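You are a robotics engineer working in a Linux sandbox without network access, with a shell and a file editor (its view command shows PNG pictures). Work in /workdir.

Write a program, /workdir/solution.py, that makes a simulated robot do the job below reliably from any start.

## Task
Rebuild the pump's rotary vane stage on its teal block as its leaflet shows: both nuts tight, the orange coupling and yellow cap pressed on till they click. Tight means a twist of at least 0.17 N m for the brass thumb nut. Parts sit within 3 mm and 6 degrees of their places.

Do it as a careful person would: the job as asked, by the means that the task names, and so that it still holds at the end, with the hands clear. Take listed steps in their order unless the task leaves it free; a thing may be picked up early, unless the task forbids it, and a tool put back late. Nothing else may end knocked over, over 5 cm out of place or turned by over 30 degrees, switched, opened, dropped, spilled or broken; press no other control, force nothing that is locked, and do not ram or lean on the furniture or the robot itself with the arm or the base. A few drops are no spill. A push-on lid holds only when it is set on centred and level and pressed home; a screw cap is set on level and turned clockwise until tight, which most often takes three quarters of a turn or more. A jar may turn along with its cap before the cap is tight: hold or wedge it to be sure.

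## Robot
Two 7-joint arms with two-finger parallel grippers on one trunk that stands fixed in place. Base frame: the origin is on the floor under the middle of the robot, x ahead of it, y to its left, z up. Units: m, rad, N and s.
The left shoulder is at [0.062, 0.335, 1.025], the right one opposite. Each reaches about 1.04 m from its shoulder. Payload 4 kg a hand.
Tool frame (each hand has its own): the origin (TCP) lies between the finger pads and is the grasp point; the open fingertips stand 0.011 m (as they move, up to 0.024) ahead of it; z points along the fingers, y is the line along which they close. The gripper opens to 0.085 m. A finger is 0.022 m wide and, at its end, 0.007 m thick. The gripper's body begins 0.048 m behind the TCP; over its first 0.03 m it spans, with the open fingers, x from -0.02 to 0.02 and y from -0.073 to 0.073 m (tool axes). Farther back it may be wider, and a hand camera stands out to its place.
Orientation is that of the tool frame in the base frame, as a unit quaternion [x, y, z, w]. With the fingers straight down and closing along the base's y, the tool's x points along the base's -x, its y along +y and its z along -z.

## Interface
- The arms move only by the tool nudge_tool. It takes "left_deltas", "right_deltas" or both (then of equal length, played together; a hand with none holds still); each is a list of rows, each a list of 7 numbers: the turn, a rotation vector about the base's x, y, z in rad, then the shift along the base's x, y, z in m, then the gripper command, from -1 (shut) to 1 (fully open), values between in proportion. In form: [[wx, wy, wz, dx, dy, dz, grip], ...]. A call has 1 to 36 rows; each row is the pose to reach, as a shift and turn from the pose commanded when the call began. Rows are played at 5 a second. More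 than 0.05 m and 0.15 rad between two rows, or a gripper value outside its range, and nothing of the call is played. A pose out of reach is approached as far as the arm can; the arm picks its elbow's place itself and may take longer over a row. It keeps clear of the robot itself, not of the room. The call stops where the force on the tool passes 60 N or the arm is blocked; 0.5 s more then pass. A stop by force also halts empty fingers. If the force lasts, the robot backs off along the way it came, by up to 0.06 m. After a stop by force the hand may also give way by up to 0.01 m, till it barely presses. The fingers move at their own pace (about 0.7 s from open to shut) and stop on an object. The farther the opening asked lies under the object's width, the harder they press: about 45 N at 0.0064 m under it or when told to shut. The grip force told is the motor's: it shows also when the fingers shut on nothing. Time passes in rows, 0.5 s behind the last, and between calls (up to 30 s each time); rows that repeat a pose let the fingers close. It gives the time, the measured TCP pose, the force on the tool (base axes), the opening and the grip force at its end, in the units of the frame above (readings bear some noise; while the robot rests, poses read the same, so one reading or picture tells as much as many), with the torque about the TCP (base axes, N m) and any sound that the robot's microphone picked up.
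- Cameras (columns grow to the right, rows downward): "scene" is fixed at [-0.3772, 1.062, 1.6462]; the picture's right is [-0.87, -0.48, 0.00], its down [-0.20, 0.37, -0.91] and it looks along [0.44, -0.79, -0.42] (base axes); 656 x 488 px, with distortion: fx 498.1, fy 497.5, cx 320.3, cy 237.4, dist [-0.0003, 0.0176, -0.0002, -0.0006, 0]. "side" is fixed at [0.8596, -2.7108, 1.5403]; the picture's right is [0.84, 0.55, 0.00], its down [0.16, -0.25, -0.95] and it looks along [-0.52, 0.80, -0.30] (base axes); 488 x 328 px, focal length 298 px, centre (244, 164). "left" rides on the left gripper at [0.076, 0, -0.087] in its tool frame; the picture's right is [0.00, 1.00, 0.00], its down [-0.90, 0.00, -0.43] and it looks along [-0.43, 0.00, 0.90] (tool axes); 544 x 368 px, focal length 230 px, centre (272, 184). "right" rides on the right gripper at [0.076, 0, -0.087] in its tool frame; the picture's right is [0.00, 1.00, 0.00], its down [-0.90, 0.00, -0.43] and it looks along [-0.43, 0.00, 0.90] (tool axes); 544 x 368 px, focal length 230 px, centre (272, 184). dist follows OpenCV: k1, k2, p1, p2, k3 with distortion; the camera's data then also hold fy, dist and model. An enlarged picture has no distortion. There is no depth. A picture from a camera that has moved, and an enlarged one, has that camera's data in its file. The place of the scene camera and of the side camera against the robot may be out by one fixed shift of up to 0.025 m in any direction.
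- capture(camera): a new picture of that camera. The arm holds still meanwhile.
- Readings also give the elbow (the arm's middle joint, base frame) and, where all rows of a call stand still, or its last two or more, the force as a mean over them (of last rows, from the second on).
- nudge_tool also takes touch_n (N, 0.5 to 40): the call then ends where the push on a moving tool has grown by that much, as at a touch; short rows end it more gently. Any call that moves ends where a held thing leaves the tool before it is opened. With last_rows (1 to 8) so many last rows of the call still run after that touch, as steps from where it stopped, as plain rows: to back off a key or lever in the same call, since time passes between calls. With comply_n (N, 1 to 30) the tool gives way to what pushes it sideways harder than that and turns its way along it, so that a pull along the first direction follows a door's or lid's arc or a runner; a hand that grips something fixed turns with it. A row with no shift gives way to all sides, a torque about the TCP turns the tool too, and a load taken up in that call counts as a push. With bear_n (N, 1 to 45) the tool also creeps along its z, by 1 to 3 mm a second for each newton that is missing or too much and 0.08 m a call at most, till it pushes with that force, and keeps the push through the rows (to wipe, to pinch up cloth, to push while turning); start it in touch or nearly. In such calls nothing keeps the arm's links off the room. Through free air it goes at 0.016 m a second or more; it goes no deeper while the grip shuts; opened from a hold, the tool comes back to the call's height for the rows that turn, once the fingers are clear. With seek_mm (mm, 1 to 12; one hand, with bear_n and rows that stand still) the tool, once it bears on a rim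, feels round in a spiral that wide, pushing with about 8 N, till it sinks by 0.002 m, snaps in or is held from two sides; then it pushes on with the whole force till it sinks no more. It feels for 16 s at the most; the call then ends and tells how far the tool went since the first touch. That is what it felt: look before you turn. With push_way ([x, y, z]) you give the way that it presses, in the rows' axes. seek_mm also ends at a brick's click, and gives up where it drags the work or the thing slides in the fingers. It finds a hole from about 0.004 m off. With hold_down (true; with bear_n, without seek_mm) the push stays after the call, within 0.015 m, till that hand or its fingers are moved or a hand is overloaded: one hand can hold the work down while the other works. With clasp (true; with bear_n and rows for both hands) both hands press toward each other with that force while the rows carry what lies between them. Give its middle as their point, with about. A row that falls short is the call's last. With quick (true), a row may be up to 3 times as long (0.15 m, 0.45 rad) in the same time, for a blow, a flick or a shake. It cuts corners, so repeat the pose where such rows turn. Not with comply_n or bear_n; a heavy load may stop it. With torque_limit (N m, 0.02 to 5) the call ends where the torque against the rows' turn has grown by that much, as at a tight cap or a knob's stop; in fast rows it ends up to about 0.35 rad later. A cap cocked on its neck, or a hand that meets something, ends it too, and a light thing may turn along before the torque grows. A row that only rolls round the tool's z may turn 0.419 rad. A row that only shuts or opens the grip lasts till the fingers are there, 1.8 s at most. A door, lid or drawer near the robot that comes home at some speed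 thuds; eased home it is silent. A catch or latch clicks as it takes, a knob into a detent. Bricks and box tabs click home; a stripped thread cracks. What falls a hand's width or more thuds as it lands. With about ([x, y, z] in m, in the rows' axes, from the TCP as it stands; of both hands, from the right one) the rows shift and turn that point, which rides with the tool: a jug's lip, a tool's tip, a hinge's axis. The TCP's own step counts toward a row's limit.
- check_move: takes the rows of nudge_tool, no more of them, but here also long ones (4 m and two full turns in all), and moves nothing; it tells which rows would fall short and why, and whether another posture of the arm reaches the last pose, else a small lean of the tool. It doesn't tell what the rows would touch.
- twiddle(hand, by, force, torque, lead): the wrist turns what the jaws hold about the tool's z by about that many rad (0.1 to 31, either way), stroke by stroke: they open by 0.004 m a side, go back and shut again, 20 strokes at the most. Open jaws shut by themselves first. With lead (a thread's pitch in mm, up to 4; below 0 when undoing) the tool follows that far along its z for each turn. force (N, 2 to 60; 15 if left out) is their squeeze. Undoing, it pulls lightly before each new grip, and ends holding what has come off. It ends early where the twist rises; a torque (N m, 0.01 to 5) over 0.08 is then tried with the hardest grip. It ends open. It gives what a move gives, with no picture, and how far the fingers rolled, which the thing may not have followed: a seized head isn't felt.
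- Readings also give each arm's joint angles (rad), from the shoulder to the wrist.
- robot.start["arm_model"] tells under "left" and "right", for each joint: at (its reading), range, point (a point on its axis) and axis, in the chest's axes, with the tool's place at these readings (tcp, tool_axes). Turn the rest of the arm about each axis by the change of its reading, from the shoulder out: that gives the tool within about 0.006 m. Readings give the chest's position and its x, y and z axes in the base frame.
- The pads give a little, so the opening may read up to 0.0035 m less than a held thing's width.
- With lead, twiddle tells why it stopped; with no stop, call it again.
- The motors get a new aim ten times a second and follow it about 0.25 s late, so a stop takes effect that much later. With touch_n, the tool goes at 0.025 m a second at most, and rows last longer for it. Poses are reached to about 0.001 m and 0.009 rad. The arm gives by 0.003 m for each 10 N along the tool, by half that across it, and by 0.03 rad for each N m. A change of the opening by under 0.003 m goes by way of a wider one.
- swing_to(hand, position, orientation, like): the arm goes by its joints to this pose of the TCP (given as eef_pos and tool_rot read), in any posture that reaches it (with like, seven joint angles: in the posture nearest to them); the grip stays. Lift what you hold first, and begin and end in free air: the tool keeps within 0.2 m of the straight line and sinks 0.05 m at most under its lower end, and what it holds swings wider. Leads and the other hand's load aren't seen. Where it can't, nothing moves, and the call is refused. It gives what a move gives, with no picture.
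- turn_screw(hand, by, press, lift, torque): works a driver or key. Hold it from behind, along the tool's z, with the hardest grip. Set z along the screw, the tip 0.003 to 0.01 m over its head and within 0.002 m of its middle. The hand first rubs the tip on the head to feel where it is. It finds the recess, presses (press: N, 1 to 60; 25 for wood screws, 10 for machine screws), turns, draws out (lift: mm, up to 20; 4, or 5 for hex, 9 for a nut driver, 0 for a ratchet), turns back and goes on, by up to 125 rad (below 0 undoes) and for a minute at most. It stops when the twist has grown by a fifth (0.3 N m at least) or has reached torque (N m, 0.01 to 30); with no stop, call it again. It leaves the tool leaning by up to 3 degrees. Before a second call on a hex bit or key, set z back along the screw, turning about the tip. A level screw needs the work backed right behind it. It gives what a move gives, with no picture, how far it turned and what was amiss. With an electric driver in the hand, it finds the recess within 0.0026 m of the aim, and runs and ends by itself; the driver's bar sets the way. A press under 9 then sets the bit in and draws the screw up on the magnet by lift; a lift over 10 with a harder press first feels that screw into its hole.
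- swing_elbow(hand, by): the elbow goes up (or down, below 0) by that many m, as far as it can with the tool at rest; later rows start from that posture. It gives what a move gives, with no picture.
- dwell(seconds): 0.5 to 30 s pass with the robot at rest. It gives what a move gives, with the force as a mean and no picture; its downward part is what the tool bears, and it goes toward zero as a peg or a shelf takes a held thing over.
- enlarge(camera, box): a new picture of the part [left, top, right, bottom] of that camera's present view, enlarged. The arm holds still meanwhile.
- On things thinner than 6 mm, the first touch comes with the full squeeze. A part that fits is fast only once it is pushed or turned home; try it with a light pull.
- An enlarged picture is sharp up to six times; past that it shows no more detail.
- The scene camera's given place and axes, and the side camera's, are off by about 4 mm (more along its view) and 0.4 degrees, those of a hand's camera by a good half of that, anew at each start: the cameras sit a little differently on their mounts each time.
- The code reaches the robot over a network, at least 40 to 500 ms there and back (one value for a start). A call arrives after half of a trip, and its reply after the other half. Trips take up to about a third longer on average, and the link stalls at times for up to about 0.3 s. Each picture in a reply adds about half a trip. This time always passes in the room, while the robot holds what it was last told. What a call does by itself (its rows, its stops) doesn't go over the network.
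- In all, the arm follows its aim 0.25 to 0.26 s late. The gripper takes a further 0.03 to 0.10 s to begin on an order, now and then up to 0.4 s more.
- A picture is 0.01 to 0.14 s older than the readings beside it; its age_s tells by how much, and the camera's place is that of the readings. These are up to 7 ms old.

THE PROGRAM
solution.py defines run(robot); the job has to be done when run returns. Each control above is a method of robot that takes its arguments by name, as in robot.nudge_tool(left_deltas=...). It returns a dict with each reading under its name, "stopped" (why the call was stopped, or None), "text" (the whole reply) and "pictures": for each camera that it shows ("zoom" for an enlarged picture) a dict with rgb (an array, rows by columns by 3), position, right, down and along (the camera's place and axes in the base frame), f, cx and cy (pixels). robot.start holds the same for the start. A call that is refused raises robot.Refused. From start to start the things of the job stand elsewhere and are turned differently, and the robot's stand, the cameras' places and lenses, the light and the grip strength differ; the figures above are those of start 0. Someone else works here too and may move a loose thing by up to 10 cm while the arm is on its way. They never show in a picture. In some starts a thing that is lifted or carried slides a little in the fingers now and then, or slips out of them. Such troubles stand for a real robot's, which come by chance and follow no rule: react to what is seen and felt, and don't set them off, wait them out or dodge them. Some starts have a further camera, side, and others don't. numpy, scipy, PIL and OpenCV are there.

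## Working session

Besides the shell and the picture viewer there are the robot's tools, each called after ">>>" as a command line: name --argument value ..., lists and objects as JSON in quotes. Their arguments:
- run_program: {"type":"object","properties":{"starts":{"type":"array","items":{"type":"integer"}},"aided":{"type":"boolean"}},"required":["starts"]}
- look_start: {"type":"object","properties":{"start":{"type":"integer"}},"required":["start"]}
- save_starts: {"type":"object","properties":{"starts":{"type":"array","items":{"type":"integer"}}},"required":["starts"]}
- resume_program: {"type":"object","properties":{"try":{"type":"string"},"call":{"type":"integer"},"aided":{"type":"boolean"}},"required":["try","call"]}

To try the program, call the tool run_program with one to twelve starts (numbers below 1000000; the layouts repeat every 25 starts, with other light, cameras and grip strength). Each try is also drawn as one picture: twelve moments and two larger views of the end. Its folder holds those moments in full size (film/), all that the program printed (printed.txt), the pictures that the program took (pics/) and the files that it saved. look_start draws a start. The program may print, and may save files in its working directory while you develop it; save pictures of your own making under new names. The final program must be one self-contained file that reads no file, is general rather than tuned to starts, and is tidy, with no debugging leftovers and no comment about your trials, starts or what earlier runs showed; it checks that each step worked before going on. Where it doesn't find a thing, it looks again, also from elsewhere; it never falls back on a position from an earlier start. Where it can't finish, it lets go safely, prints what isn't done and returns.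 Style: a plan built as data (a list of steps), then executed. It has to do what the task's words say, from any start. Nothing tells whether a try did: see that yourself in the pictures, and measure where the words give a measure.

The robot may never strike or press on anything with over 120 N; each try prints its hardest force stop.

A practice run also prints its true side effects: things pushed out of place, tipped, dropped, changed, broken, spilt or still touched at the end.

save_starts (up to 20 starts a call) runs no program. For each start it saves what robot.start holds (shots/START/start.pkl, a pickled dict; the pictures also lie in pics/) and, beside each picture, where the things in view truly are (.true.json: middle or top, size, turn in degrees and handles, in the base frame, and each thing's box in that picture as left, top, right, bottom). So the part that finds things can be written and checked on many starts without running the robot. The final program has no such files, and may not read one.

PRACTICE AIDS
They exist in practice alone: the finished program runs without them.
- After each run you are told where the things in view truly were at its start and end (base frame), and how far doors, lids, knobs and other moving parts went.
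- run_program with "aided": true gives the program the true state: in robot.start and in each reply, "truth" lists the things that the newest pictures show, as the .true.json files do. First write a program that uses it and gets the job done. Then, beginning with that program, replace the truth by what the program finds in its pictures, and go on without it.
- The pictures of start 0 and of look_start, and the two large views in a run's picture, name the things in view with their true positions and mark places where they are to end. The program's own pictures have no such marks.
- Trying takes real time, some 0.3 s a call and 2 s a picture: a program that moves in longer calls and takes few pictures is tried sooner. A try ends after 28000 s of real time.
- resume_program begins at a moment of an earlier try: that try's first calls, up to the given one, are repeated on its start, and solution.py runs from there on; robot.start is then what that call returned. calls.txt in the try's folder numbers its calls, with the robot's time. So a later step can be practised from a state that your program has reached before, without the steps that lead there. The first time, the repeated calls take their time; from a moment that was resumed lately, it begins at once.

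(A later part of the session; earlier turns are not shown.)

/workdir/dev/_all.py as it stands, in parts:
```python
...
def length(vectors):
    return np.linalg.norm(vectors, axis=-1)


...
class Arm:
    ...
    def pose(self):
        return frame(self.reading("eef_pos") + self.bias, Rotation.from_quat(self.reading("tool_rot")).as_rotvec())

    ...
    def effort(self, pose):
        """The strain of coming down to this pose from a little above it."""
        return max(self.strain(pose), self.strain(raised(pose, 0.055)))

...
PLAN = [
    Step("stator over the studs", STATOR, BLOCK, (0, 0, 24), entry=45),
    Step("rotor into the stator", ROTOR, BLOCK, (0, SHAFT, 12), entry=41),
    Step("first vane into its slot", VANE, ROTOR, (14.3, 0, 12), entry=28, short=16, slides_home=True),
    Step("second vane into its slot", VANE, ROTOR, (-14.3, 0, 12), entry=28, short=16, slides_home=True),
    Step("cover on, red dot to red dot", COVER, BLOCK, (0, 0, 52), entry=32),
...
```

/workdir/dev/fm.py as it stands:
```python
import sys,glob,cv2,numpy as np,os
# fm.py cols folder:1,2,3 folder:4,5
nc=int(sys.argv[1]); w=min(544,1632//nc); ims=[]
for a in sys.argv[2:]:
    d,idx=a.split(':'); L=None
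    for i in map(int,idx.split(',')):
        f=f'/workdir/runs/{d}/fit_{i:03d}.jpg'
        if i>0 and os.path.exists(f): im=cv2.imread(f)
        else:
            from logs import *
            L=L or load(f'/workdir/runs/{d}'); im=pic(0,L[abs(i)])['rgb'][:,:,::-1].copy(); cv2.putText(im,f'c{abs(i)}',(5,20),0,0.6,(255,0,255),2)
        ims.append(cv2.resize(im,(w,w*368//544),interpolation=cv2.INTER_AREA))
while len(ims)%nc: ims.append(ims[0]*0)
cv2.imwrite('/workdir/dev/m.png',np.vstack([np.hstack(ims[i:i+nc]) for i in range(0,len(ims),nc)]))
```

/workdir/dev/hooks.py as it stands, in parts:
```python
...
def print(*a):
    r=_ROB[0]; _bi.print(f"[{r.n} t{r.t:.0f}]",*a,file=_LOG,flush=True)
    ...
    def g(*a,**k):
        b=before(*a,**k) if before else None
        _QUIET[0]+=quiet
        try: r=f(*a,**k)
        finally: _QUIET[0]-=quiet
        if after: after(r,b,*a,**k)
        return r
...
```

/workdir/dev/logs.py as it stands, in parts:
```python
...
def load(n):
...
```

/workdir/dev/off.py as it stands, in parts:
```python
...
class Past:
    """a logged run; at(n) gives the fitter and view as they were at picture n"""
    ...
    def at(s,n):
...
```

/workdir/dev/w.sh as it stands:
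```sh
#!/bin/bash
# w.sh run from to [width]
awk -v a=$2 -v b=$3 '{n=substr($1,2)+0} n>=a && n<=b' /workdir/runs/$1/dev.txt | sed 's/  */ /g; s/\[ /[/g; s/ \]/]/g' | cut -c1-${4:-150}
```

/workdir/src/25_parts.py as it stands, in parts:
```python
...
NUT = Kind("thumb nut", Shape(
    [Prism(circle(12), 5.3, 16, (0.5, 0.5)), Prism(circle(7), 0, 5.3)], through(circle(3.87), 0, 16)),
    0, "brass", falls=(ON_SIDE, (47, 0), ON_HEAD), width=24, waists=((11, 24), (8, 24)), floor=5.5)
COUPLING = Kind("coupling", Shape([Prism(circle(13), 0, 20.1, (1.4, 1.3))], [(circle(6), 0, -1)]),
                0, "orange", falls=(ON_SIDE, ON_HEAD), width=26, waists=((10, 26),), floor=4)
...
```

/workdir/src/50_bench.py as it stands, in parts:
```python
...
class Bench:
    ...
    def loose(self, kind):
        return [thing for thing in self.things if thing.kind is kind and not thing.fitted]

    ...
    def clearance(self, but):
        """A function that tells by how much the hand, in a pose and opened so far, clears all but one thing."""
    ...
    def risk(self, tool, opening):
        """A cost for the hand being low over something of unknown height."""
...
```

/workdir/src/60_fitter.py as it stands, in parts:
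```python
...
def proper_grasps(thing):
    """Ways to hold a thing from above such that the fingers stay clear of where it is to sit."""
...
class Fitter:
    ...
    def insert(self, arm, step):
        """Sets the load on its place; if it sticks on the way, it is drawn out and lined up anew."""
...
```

```bash
cd /workdir && cat dev/tr.py dev/logs.py; python dev/tr.py 016_start17 440 472 | cut -c1-260
```

```text
import sys; from logs import *
import numpy as np
np.set_printoptions(precision=3,suppress=True,linewidth=200)
L=load('/workdir/runs/'+sys.argv[1]); a,b=int(sys.argv[2]),int(sys.argv[3])
for n,name,kw,r in L[a:b+1]:
    side='left' if 'left_deltas' in kw or kw.get('hand')=='left' or kw.get('camera')=='left' else 'right'
    if name in('capture','enlarge'): continue
    rows=kw.get(side+'_deltas',[[0]*7])
    print(n,name[:5],side[0],len(rows),np.array(rows[-1]),'->',np.array(r[side+'_eef_pos']),'J',np.round(r[side+'_joint angles'],2),'F',np.round(r[side+'_contact_force']),'w',r[side+'_width'],(r['stopped'] or '')[:40])
import pickle,glob,cv2,os,numpy as np
np.set_printoptions(precision=4,suppress=True,linewidth=200)
def rundir(n):
    return sorted(glob.glob(f'/workdir/runs/{int(n):03d}_*'))[0] if str(n).isdigit() else n
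def load(n):
    d=rundir(n); f=open(d+'/log.pkl','rb'); L=[]
    while True:
        try: L.append(pickle.load(f))
        except Exception: break
    files=sorted(glob.glob(d+'/pics/*.png'),key=lambda s:int(os.path.basename(s).split('_')[0]))
    calls=[e for e in L if e[1] in('capture','enlarge')]
    for e,fn in zip(calls[::-1],files[::-1]):
        list(e[3]['pictures'].values())[0]['file']=fn
    return L
def pic(n,e):
    p=dict(list(e[3]['pictures'].values())[0])
    p['rgb']=(cv2.imdecode(p['png'],1) if 'png' in p else cv2.imread(p['file']))[:,:,::-1].copy(); return p
441 nudge r 22 [ 0.489  0.121  2.074 -0.22  -0.284  0.002 -0.059] -> [ 0.283 -0.491  0.877] J [-0.29  0.48  0.31  1.97 -0.01  1.11  0.34] F [-0.  0.  0.] w 0.0402 
443 nudge r 16 [-0.001  0.     0.005  0.002 -0.001 -0.079 -0.059] -> [ 0.286 -0.491  0.798] J [-0.32  0.66  0.28  2.02 -0.06  0.88  0.36] F [ 0.  1. -1.] w 0.0402 
445 nudge r 2 [ 0.     0.     0.    -0.    -0.    -0.008 -0.059] -> [ 0.286 -0.492  0.79 ] J [-0.32  0.68  0.27  2.03 -0.06  0.86  0.36] F [-0.  0. -0.] w 0.0402 
446 nudge r 4 [ 0.     0.     0.     0.     0.    -0.018 -0.059] -> [ 0.286 -0.491  0.771] J [-0.33  0.72  0.26  2.04 -0.07  0.81  0.36] F [0. 0. 0.] w 0.0402 
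447 nudge r 1 [ 0.  0.  0.  0.  0.  0. -1.] -> [ 0.286 -0.491  0.771] J [-0.33  0.72  0.26  2.04 -0.07  0.81  0.36] F [ 0. -0.  1.] w 0.0261 
449 nudge r 5 [ 0.     0.     0.     0.     0.     0.022 -1.   ] -> [ 0.286 -0.492  0.794] J [-0.32  0.67  0.27  2.02 -0.06  0.87  0.36] F [-2.  0. -0.] w 0.0261 
450 nudge r 3 [ 0.     0.     0.     0.     0.     0.056 -0.104] -> [ 0.285 -0.492  0.851] J [-0.3   0.53  0.3   1.99 -0.02  1.03  0.34] F [ 0. -0.  1.] w 0.0381 
451 nudge r 10 [-0.18  -0.376 -0.365  0.02  -0.017  0.114  1.   ] -> [ 0.305 -0.508  0.965] J [-0.28  0.09  0.38  2.06 -0.04  1.    0.05] F [ 1. -0.  0.] w 0.0852 
453 nudge r 3 [0.    0.    0.    0.035 0.048 0.    1.   ] -> [ 0.342 -0.459  0.964] J [-0.16  0.1   0.3   2.04 -0.04  1.01 -0.15] F [-0.  0.  0.] w 0.0852 
459 nudge r 5 [-0.001 -0.003 -0.003 -0.044 -0.046 -0.09   1.   ] -> [ 0.298 -0.507  0.875] J [-0.35  0.25  0.35  2.24 -0.13  0.67  0.16] F [ 0. -1.  0.] w 0.0852 
461 nudge r 12 [-0.006  0.091 -1.312 -0.02  -0.012  0.001  1.   ] -> [ 0.277 -0.518  0.874] J [-0.15  0.33  0.7   2.2  -0.27  0.79 -0.91] F [-1.  1.  0.] w 0.0852 
463 nudge r 19 [ 0.006 -0.095  1.33   0.061 -0.006  0.181  1.   ] -> [ 0.338 -0.524  1.055] J [-0.05  0.08  0.61  1.76 -0.05  1.32  0.06] F [-0. -1.  0.] w 0.0852 
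464 nudge l 22 [ 0.102 -0.559 -0.846 -0.055 -0.801 -0.143 -0.059] -> [ 0.285 -0.278  0.912] J [ 1.29  0.8  -0.3   1.27  0.86  1.07 -1.66] F [-0.  1.  1.] w 0.04 
465 nudge l 7 [-0.052 -0.136 -0.228 -0.014 -0.211 -0.038 -0.059] -> [ 0.279 -0.342  0.901] J [ 1.36  0.93 -0.28  1.07  0.9   1.1  -1.59] F [ 0. -0. -1.] w 0.04 
466 nudge l 22 [-0.009  0.441  0.669  0.078  0.622  0.137 -0.059] -> [ 0.28  -0.342  0.901] J [ 1.36  0.93 -0.28  1.07  0.9   1.09 -1.59] F [-0.  0.  0.] w 0.04 
467 nudge l 22 [-0.008  0.442  0.667  0.078  0.623  0.136 -0.059] -> [ 0.28  -0.342  0.901] J [ 1.36  0.93 -0.28  1.07  0.9   1.09 -1.59] F [0. 0. 0.] w 0.04 
468 nudge l 22 [-0.008  0.442  0.667  0.078  0.623  0.136 -0.059] -> [ 0.28  -0.342  0.901] J [ 1.36  0.93 -0.28  1.07  0.9   1.09 -1.59] F [-0.  0.  1.] w 0.04 
469 nudge l 22 [-0.008  0.442  0.667  0.078  0.623  0.136 -0.059] -> [ 0.28  -0.342  0.901] J [ 1.36  0.93 -0.28  1.07  0.9   1.09 -1.59] F [ 0.  0. -0.] w 0.04 
470 nudge l 22 [-0.008  0.442  0.667  0.078  0.623  0.136 -0.059] -> [ 0.28  -0.342  0.901] J [ 1.36  0.93 -0.28  1.07  0.9   1.09 -1.59] F [-0. -0.  0.] w 0.04 
471 nudge l 22 [-0.008  0.442  0.667  0.078  0.623  0.136 -0.059] -> [ 0.28  -0.342  0.901] J [ 1.36  0.93 -0.28  1.07  0.9   1.09 -1.59] F [-0.  0. -0.] w 0.04 
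472 nudge l 22 [-0.008  0.442  0.667  0.078  0.623  0.136 -0.059] -> [ 0.28  -0.342  0.901] J [ 1.36  0.93 -0.28  1.07  0.9   1.09 -1.59] F [-1. -0. -0.] w 0.04 
```

```bash
cd /workdir && python dev/tr.py 016_start22 200 212 | cut -c1-260; dev/w.sh 016_start22 195 215
```

```text
202 nudge r 16 [ 0.027 -0.635 -1.704  0.123 -0.1   -0.02  -0.553] -> [ 0.794 -0.098  0.878] J [ 0.55  1.27  0.28  0.32  0.28  1.42 -1.35] F [-0.  0. -1.] w 0.0185 
204 nudge r 12 [-0.001  0.003 -0.085  0.     0.004 -0.057 -0.553] -> [ 0.794 -0.095  0.82 ] J [ 0.53  1.47  0.27  0.04  0.29  1.55 -1.42] F [-1.  0. -0.] w 0.0185 
206 nudge r 2 [-0.     0.    -0.041  0.001  0.    -0.008 -0.553] -> [ 0.793 -0.095  0.816] J [ 0.52  1.48  0.28  0.03  0.27  1.56 -1.44] F [1. 0. 0.] w 0.0185 
207 nudge r 22 [ 0.359  0.361  0.289 -0.412 -0.39   0.233 -0.553] -> [ 0.379 -0.488  1.047] J [-0.18  0.09  0.31  1.77 -0.02  1.24 -0.15] F [-0.  0. -0.] w 0.0185 
208 nudge r 3 [ 0.03   0.042  0.03  -0.042 -0.039  0.006 -0.553] -> [ 0.34  -0.526  1.054] J [-0.28  0.09  0.38  1.75 -0.04  1.32  0.04] F [-0.  0. -0.] w 0.0185 
209 nudge l 22 [-0.104 -0.609 -1.524  0.456 -0.62  -0.175 -0.553] -> [ 0.796 -0.096  0.877] J [ 0.34  1.24 -0.45  0.47  0.16  0.98  0.52] F [ 0.  0. -0.] w 0.0185 
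211 nudge l 12 [ 0.    -0.001  0.     0.     0.001 -0.056 -0.553] -> [ 0.796 -0.094  0.822] J [ 0.32  1.28 -0.45  0.55  0.16  0.86  0.54] F [-1.  1.  1.] w 0.0185 
[196 t307] feel 5 True [-0.57 0.27 -0.45] [0.6 0.6 0.]
[200 t314] fit block [-0.62 -0.25 0.] [0. 0. -0.09] q=0.91 z=740.8
[201 t314] INSPECT vane [-1.82 0.1 1.4] yaw -0.4 tilt 0.0 q=0.91
[201 t314] Done: first vane into its slot
[201 t314] CHOOSE vane ('right', 'twist -77 lean 32') 0.1s
[203 t319] fit vane [0.46 1.54 0.] [0. 0. -4.98] q=0.77 z=757.6
[203 t319] fit vane [0.48 1.54 0.] [0. 0. -5.06] q=0.81 z=757.6
[204 t322] feel 5 True [-0.7 0.08 -0.41] [-0.7 0. -0.5]
[205 t322] fit vane [0.22 0.04 0.] [0. 0. -2.35] q=0.87 z=757.6
[206 t324] the right arm fell short of a pose
[206 t324] CHOOSE vane ('left', 'twist -31 lean 32') 0.0s
[210 t336] fit vane [0.77 0.07 0.] [0. 0. 0.] q=0.93 z=757.6
[211 t339] feel 5 True [0.67 1.53 0.93] [-0.7 0.6 0.7]
[212 t339] fit vane [-0.65 -0.67 0.] [0. 0. 0.94] q=0.90 z=757.6
[213 t340] feel 5 True [0.62 1.28 1.73] [0.4 0. 0.6]
[214 t342] feel 5 True [0.52 1.38 1.19] [-0.1 0.7 -0.5]
```

```bash
cd /workdir && dev/w.sh 016_start17 436 466 170 | grep -v judge; python - <<'E'
import sys; sys.path.insert(0,'dev')
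from logs import *
L=load('/workdir/runs/016_start17')
for n in (464,465,466): print(n,[l for l in L[n][3]['text'].split('\n') if not l.startswith(('left_','right_','chest'))]); print(L[n][3]['left_elbow'])
E
```

```text
[436 t1010] CALL twiddle ['fingers rolled: 5.62', 'strokes: 4', 'stopped: the twist at the wrist rose to the torque asked for'] [504.51 -207.47 830.2] [-0.1 -0.7 0.7]
[439 t1013] fit block [0.75 -0.85 0.] [0. 0. -0.1] q=0.85 z=740.3
[440 t1013] INSPECT thumb nut [-0.02 0.33 0.36] yaw -0.0 tilt 0.2 q=0.82
[440 t1013] Done: second nut on and tight
[440 t1013] CHOOSE coupling ('right', 'twist 14 lean 24') 0.1s
[442 t1019] fit coupling [1.21 -0.92 0.] [0. 0. 0.] q=0.92 z=740.8
[443 t1024] feel 5 True [0.23 0.11 1.06] [0.2 0.6 -0.8]
[444 t1024] fit coupling [-0.05 -0.21 0.] [0. 0. 0.] q=0.79 z=740.8
[445 t1025] feel 5 True [-0.21 0. 0.39] [-0.5 0.4 -0.5]
[446 t1026] feel 5 True [-0.31 0.5 -0.15] [0.2 0.2 0.]
[448 t1028] fit coupling [0.64 0.52 0.] [0. 0. 0.] q=0.66 z=740.8
[448 t1028] TAKEN coupling 0.0261 [0.46 -0.11 -0.24] yaw -0.1 tilt 0.1
[449 t1030] feel 12 True [1. -0.49 0.84] [-1.5 0. -0.4]
[450 t1031] the coupling DRILL dropped in row 2 of 19 at [280.6 -490.95 830.96]
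[462 t1046] EXAMINE coupling [279.68 -490.83 740.29] yaw 2.3 tilt 0.0
[462 t1046] CHOOSE coupling ('left', 'twist 60 lean 40') 0.5s
[465 t1060] the coupling cannot be reached: the left arm fell short of a pose
[466 t1060] the left arm fell short of a pose
464 ['t: 1058.4', "left joints allow a turn about the tool's z of: [4.887, -1.571]"]
[0.1499, 0.0415, 1.3186]
465 ['t: 1059.5', 'left hand out of reach, approached as far as the arm can: row 2 (row 2: the arm would meet the other arm; short by 0.011 m and 0.017 rad)', "left joints allow a turn about the tool's z of: [0.175, -1.571]"]
[0.135, 0.0015, 1.2774]
466 ['t: 1060.4', 'left hand out of reach, approached as far as the arm can: row 1 (row 1: the arm would meet the other arm; short by 0.013 m and 0.0 rad)', "left joints allow a turn about the tool's z of: [0.175, -1.571]"]
[0.1372, 0.0031, 1.2775]
```

```bash
cd /workdir && ls runs/016_start17 | grep -v fit_ ; ls runs/016_start17/film | head -20
```

```text
calls.txt
dev.txt
film
film.png
log.pkl
pics
printed.txt
snaps.pkl
solution.py
00_0s.png
01_38s.png
02_62s.png
03_102s.png
04_145s.png
05_202s.png
06_257s.png
07_358s.png
08_495s.png
09_751s.png
10_895s.png
11_1067s.png
```

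```bash
cd /workdir && dev/w.sh 016_start15 100 130 | grep -v "  fit" | head -20; dev/w.sh 016_start14 228 236; python dev/fm.py 3 016_start15:-104,-106 016_start19:-69,-71 016_start18:-78,-80 016_start14:234,236 016_start21:385
```

```text
[100 t136] fit stator [0.08 -0.1 0.] [0. 0. 0.17] q=0.98 z=740.4
[100 t136] TAKEN stator 0.0581 [-0.95 0.18 0.64] yaw 0.2 tilt 0.3
[101 t138] feel 12 True [0.82 0.33 -0.54] [-0.6 0.1 -5.3]
[102 t142] CALL nudge_tool ['heard: thud'] [555.98 111.66 875.23] [0.5 0.9 0.4]
[102 t142] the stator DRILL dropped in row 13 of 15 at [555.1 111.7 864.61]
[104 t143] fit block [-0.24 0.11 0.] [0. 0. -0.] q=0.94 z=740.4
[105 t143] INSPECT stator None q=0.10
[107 t148] fit block [0.12 -0.08 0.] [0. 0. 0.04] q=0.92 z=740.4
[108 t148] INSPECT stator None q=0.10
[113 t152] judge block 0.92 [553.65 109.2 740.36] yaw 19.8 tilt 0.0
[114 t152] judge cover 0.92 [409.14 10.58 739.97] yaw -42.0 tilt 0.0
[115 t152] judge cap 1.00 [530.28 -101.83 739.97] yaw 0.0 tilt 0.0
[116 t152] judge coupling 0.99 [655.49 -64.46 739.97] yaw 0.0 tilt 0.0
[117 t152] judge thumb nut 0.91 [407.58 173.85 739.97] yaw 0.0 tilt 0.0
[118 t152] judge poppet 0.49 [477.54 77.57 763.56] yaw 0.0 tilt 0.0
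[123 t166] judge rotor 0.21 [612.29 -230.42 740.36] yaw 14.8 tilt 0.0
[124 t166] judge strainer 0.95 [608.48 -251.37 739.97] yaw 0.0 tilt 0.0
[125 t166] judge vane 0.46 [581.34 498.83 740.36] yaw 86.8 tilt 0.0
[126 t166] judge vane 0.55 [582.83 525.46 740.36] yaw 86.1 tilt 0.0
[127 t166] judge vane 0.50 [581.25 497.38 740.36] yaw 86.8 tilt 0.0
[228 t463] judge cap 0.95 [662.64 -359.65 739.68] yaw 0.0 tilt 0.0
[229 t463] judge strainer 0.93 [340.32 -274.55 739.68] yaw 0.0 tilt 0.0
[230 t463] judge coupling 0.98 [423.69 -346.28 739.68] yaw 0.0 tilt 0.0
[231 t463] judge poppet 0.99 [511.76 -434.91 746.38] yaw 87.2 tilt 0.0
[232 t463] judge thumb nut 0.86 [535.15 -390.59 750.8] yaw -129.9 tilt 90.0
[236 t476] judge thumb nut 0.87 [534.34 -391.16 751.16] yaw -129.9 tilt 90.0
[236 t476] judge thumb nut 0.44 [526.8 -399.06 738.12] yaw 0.0 tilt 0.0
[236 t476] judge thumb nut 0.89 [534.47 -391.3 750.97] yaw -129.7 tilt 90.0
[236 t476] judge thumb nut 0.51 [532.86 -391.38 743.94] yaw -82.3 tilt 47.0
[236 t476] judge thumb nut 0.50 [527.78 -403.43 754.41] yaw 180.0 tilt 180.0
[236 t476] EXAMINE thumb nut [534.42 -391.31 751.67] yaw -130.3 tilt 90.0
[236 t476] CHOOSE thumb nut None 0.6s
[236 t476] CHOOSE thumb nut None 0.6s
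[236 t476] CHOOSE thumb nut None 0.6s
[236 t476] CHOOSE thumb nut None 0.6s
[236 t476] CHOOSE thumb nut None 0.6s
[236 t476] CHOOSE thumb nut None 0.6s
[236 t476] the thumb nut lies where no hand gets at itTraceback (most recent call last):
  File "/workdir/dev/fm.py", line 11, in <module>
    L=L or load(f'/workdir/runs/{d}'); im=pic(0,L[abs(i)])['rgb'][:,:,::-1].copy(); cv2.putText(im,f'c{abs(i)}',(5,20),0,0.6,(255,0,255),2)
                                          ~~~^^^^^^^^^^^^^
  File "/workdir/dev/logs.py", line 16, in pic
    p=dict(list(e[3]['pictures'].values())[0])
           ~~~~~~~~~~~~~~~~~~~~~~~~~~~~~~~^^^
IndexError: list index out of range
```

View /workdir/dev/m.png

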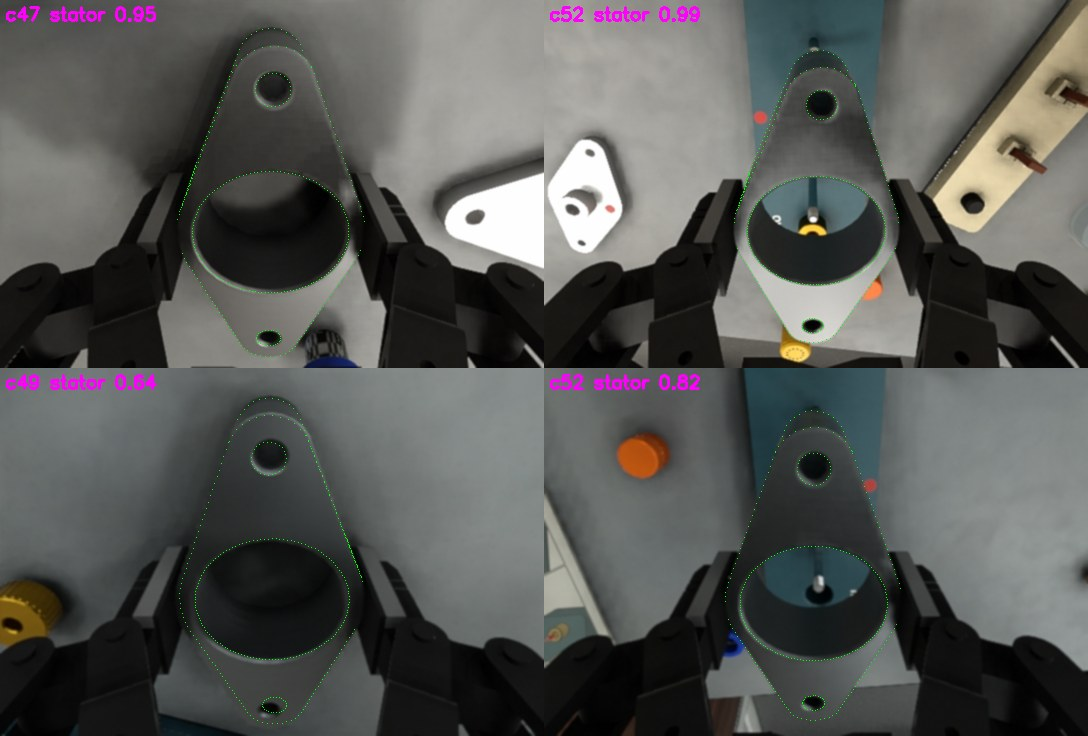

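```bash
cd /workdir && python - <<'E'
import re
s=open('dev/fm.py').read()
s=s.replace("im=pic(0,L[abs(i)])","i=next(k for k in range(abs(i),len(L)) if L[k][3].get('pictures') and L[k][1] in ('capture','enlarge')); im=pic(0,L[abs(i)])")
open('dev/fm.py','w').write(s)
E
python dev/fm.py 3 016_start15:-104,-110 016_start19:-69,-71 016_start18:-78,-80 016_start14:-234,236 016_start21:385
```

```text
(no output)
```

View /workdir/dev/m.png

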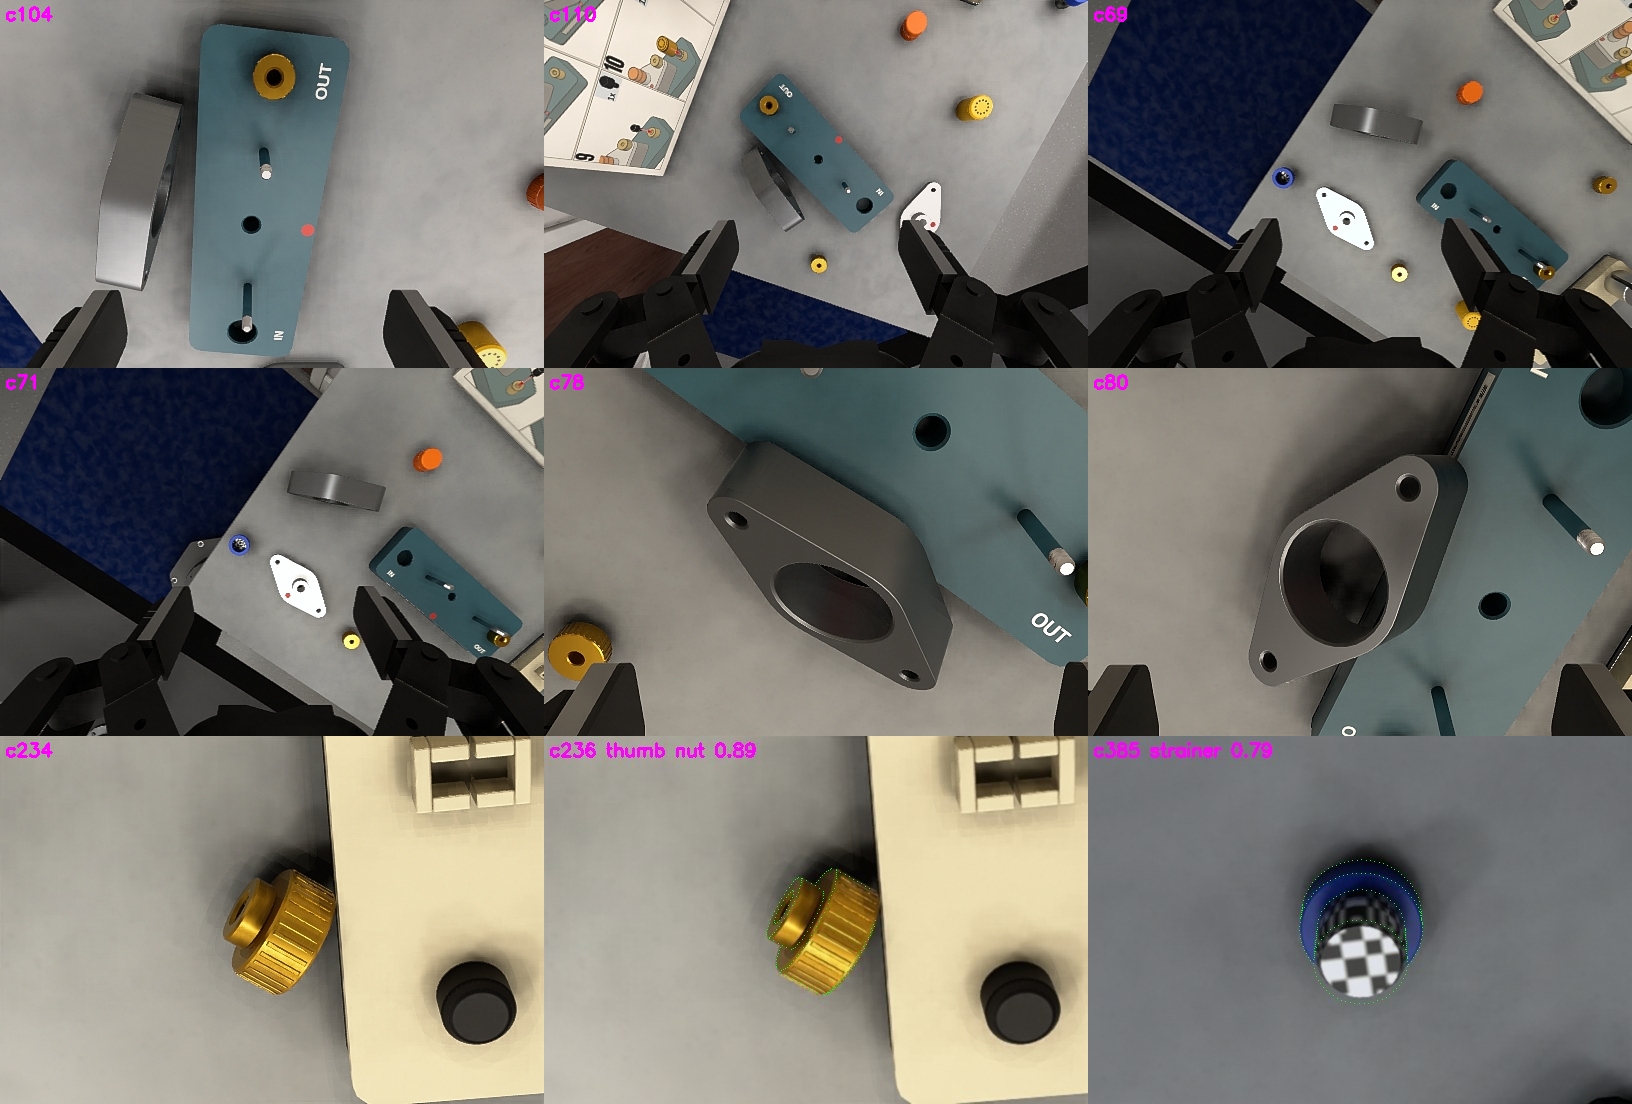

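```bash
cd /workdir && cat > dev/t8.py <<'E'
from off import *
P=Past('016_start17')
for n in (440,462):
    f,arm,view=P.at(n); b=f.bench
    t=b.loose(COUPLING)[0]; step=PLAN[7]
    for x in b.loose(NUT): x.fitted=True
    gap=b.clearance(t)
    print(n,t.middle,len(b.clutter),np.sort(length((b.clutter-t.middle)[:,:2]))[:8])
    for a in b.arms:
        o=sorted([(g.cost+a.effort(t.pose@g.tool),b.risk(t.pose@g.tool,g.width+.014),gap(t.pose@g.tool,.04)) for g in proper_grasps(t)])
        print(a.side,np.array(o[:4]).round(2).tolist(), min(x[0]+x[1] for x in o))
    c=b.clutter[length((b.clutter-t.middle)[:,:2])<0.08]; print((c-t.middle)[::max(1,len(c)//12),:2].round(3).tolist())
E
cd dev; python t8.py; python fm.py 2 016_start17:-452,-454
```

```text
440 [ 0.2789 -0.4895  0.7509] 5592 [0.0252 0.0258 0.0265 0.028  0.0332 0.0469 0.0472 0.0472]
left [[1.12, 3.0, 0.01], [1.12, 3.0, 0.01], [1.12, 3.0, 0.01], [1.3, 3.0, 0.01]] 2.3942772460191097
right [[1.26, 3.0, 0.01], [1.26, 3.0, 0.01], [1.29, 0.25, 0.01], [1.31, 3.0, 0.01]] 1.5359252236790335
[[0.033, -0.002], [-0.049, -0.036], [-0.046, -0.027], [-0.046, -0.019], [0.016, 0.02], [-0.048, -0.009], [-0.049, -0.001], [-0.048, 0.005], [-0.048, 0.012], [-0.05, 0.019], [-0.049, 0.026], [-0.048, 0.034], [-0.047, 0.042], [-0.046, 0.05], [-0.049, 0.056]]
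462 [ 0.2785 -0.4908  0.7493] 5514 [0.025  0.0251 0.0257 0.0258 0.0262 0.0265 0.0279 0.028 ]
left [[1.12, 3.0, 0.01], [1.12, 3.0, 0.01], [1.12, 3.0, 0.01], [1.32, 3.0, 0.01]] 2.8654694656432658
right [[1.26, 3.0, 0.01], [1.26, 3.0, 0.01], [1.28, 3.0, 0.01], [1.3, 3.0, 0.01]] 4.2568976046710905
[[0.03, -0.005], [0.027, -0.009], [0.026, -0.003], [0.011, -0.023], [0.009, -0.027], [0.025, 0.003], [0.003, -0.028], [0.024, 0.008], [-0.001, -0.026], [0.022, 0.014], [-0.045, -0.064], [-0.047, -0.059], [-0.049, -0.062], [-0.048, -0.029], [-0.075, 0.021]]
```

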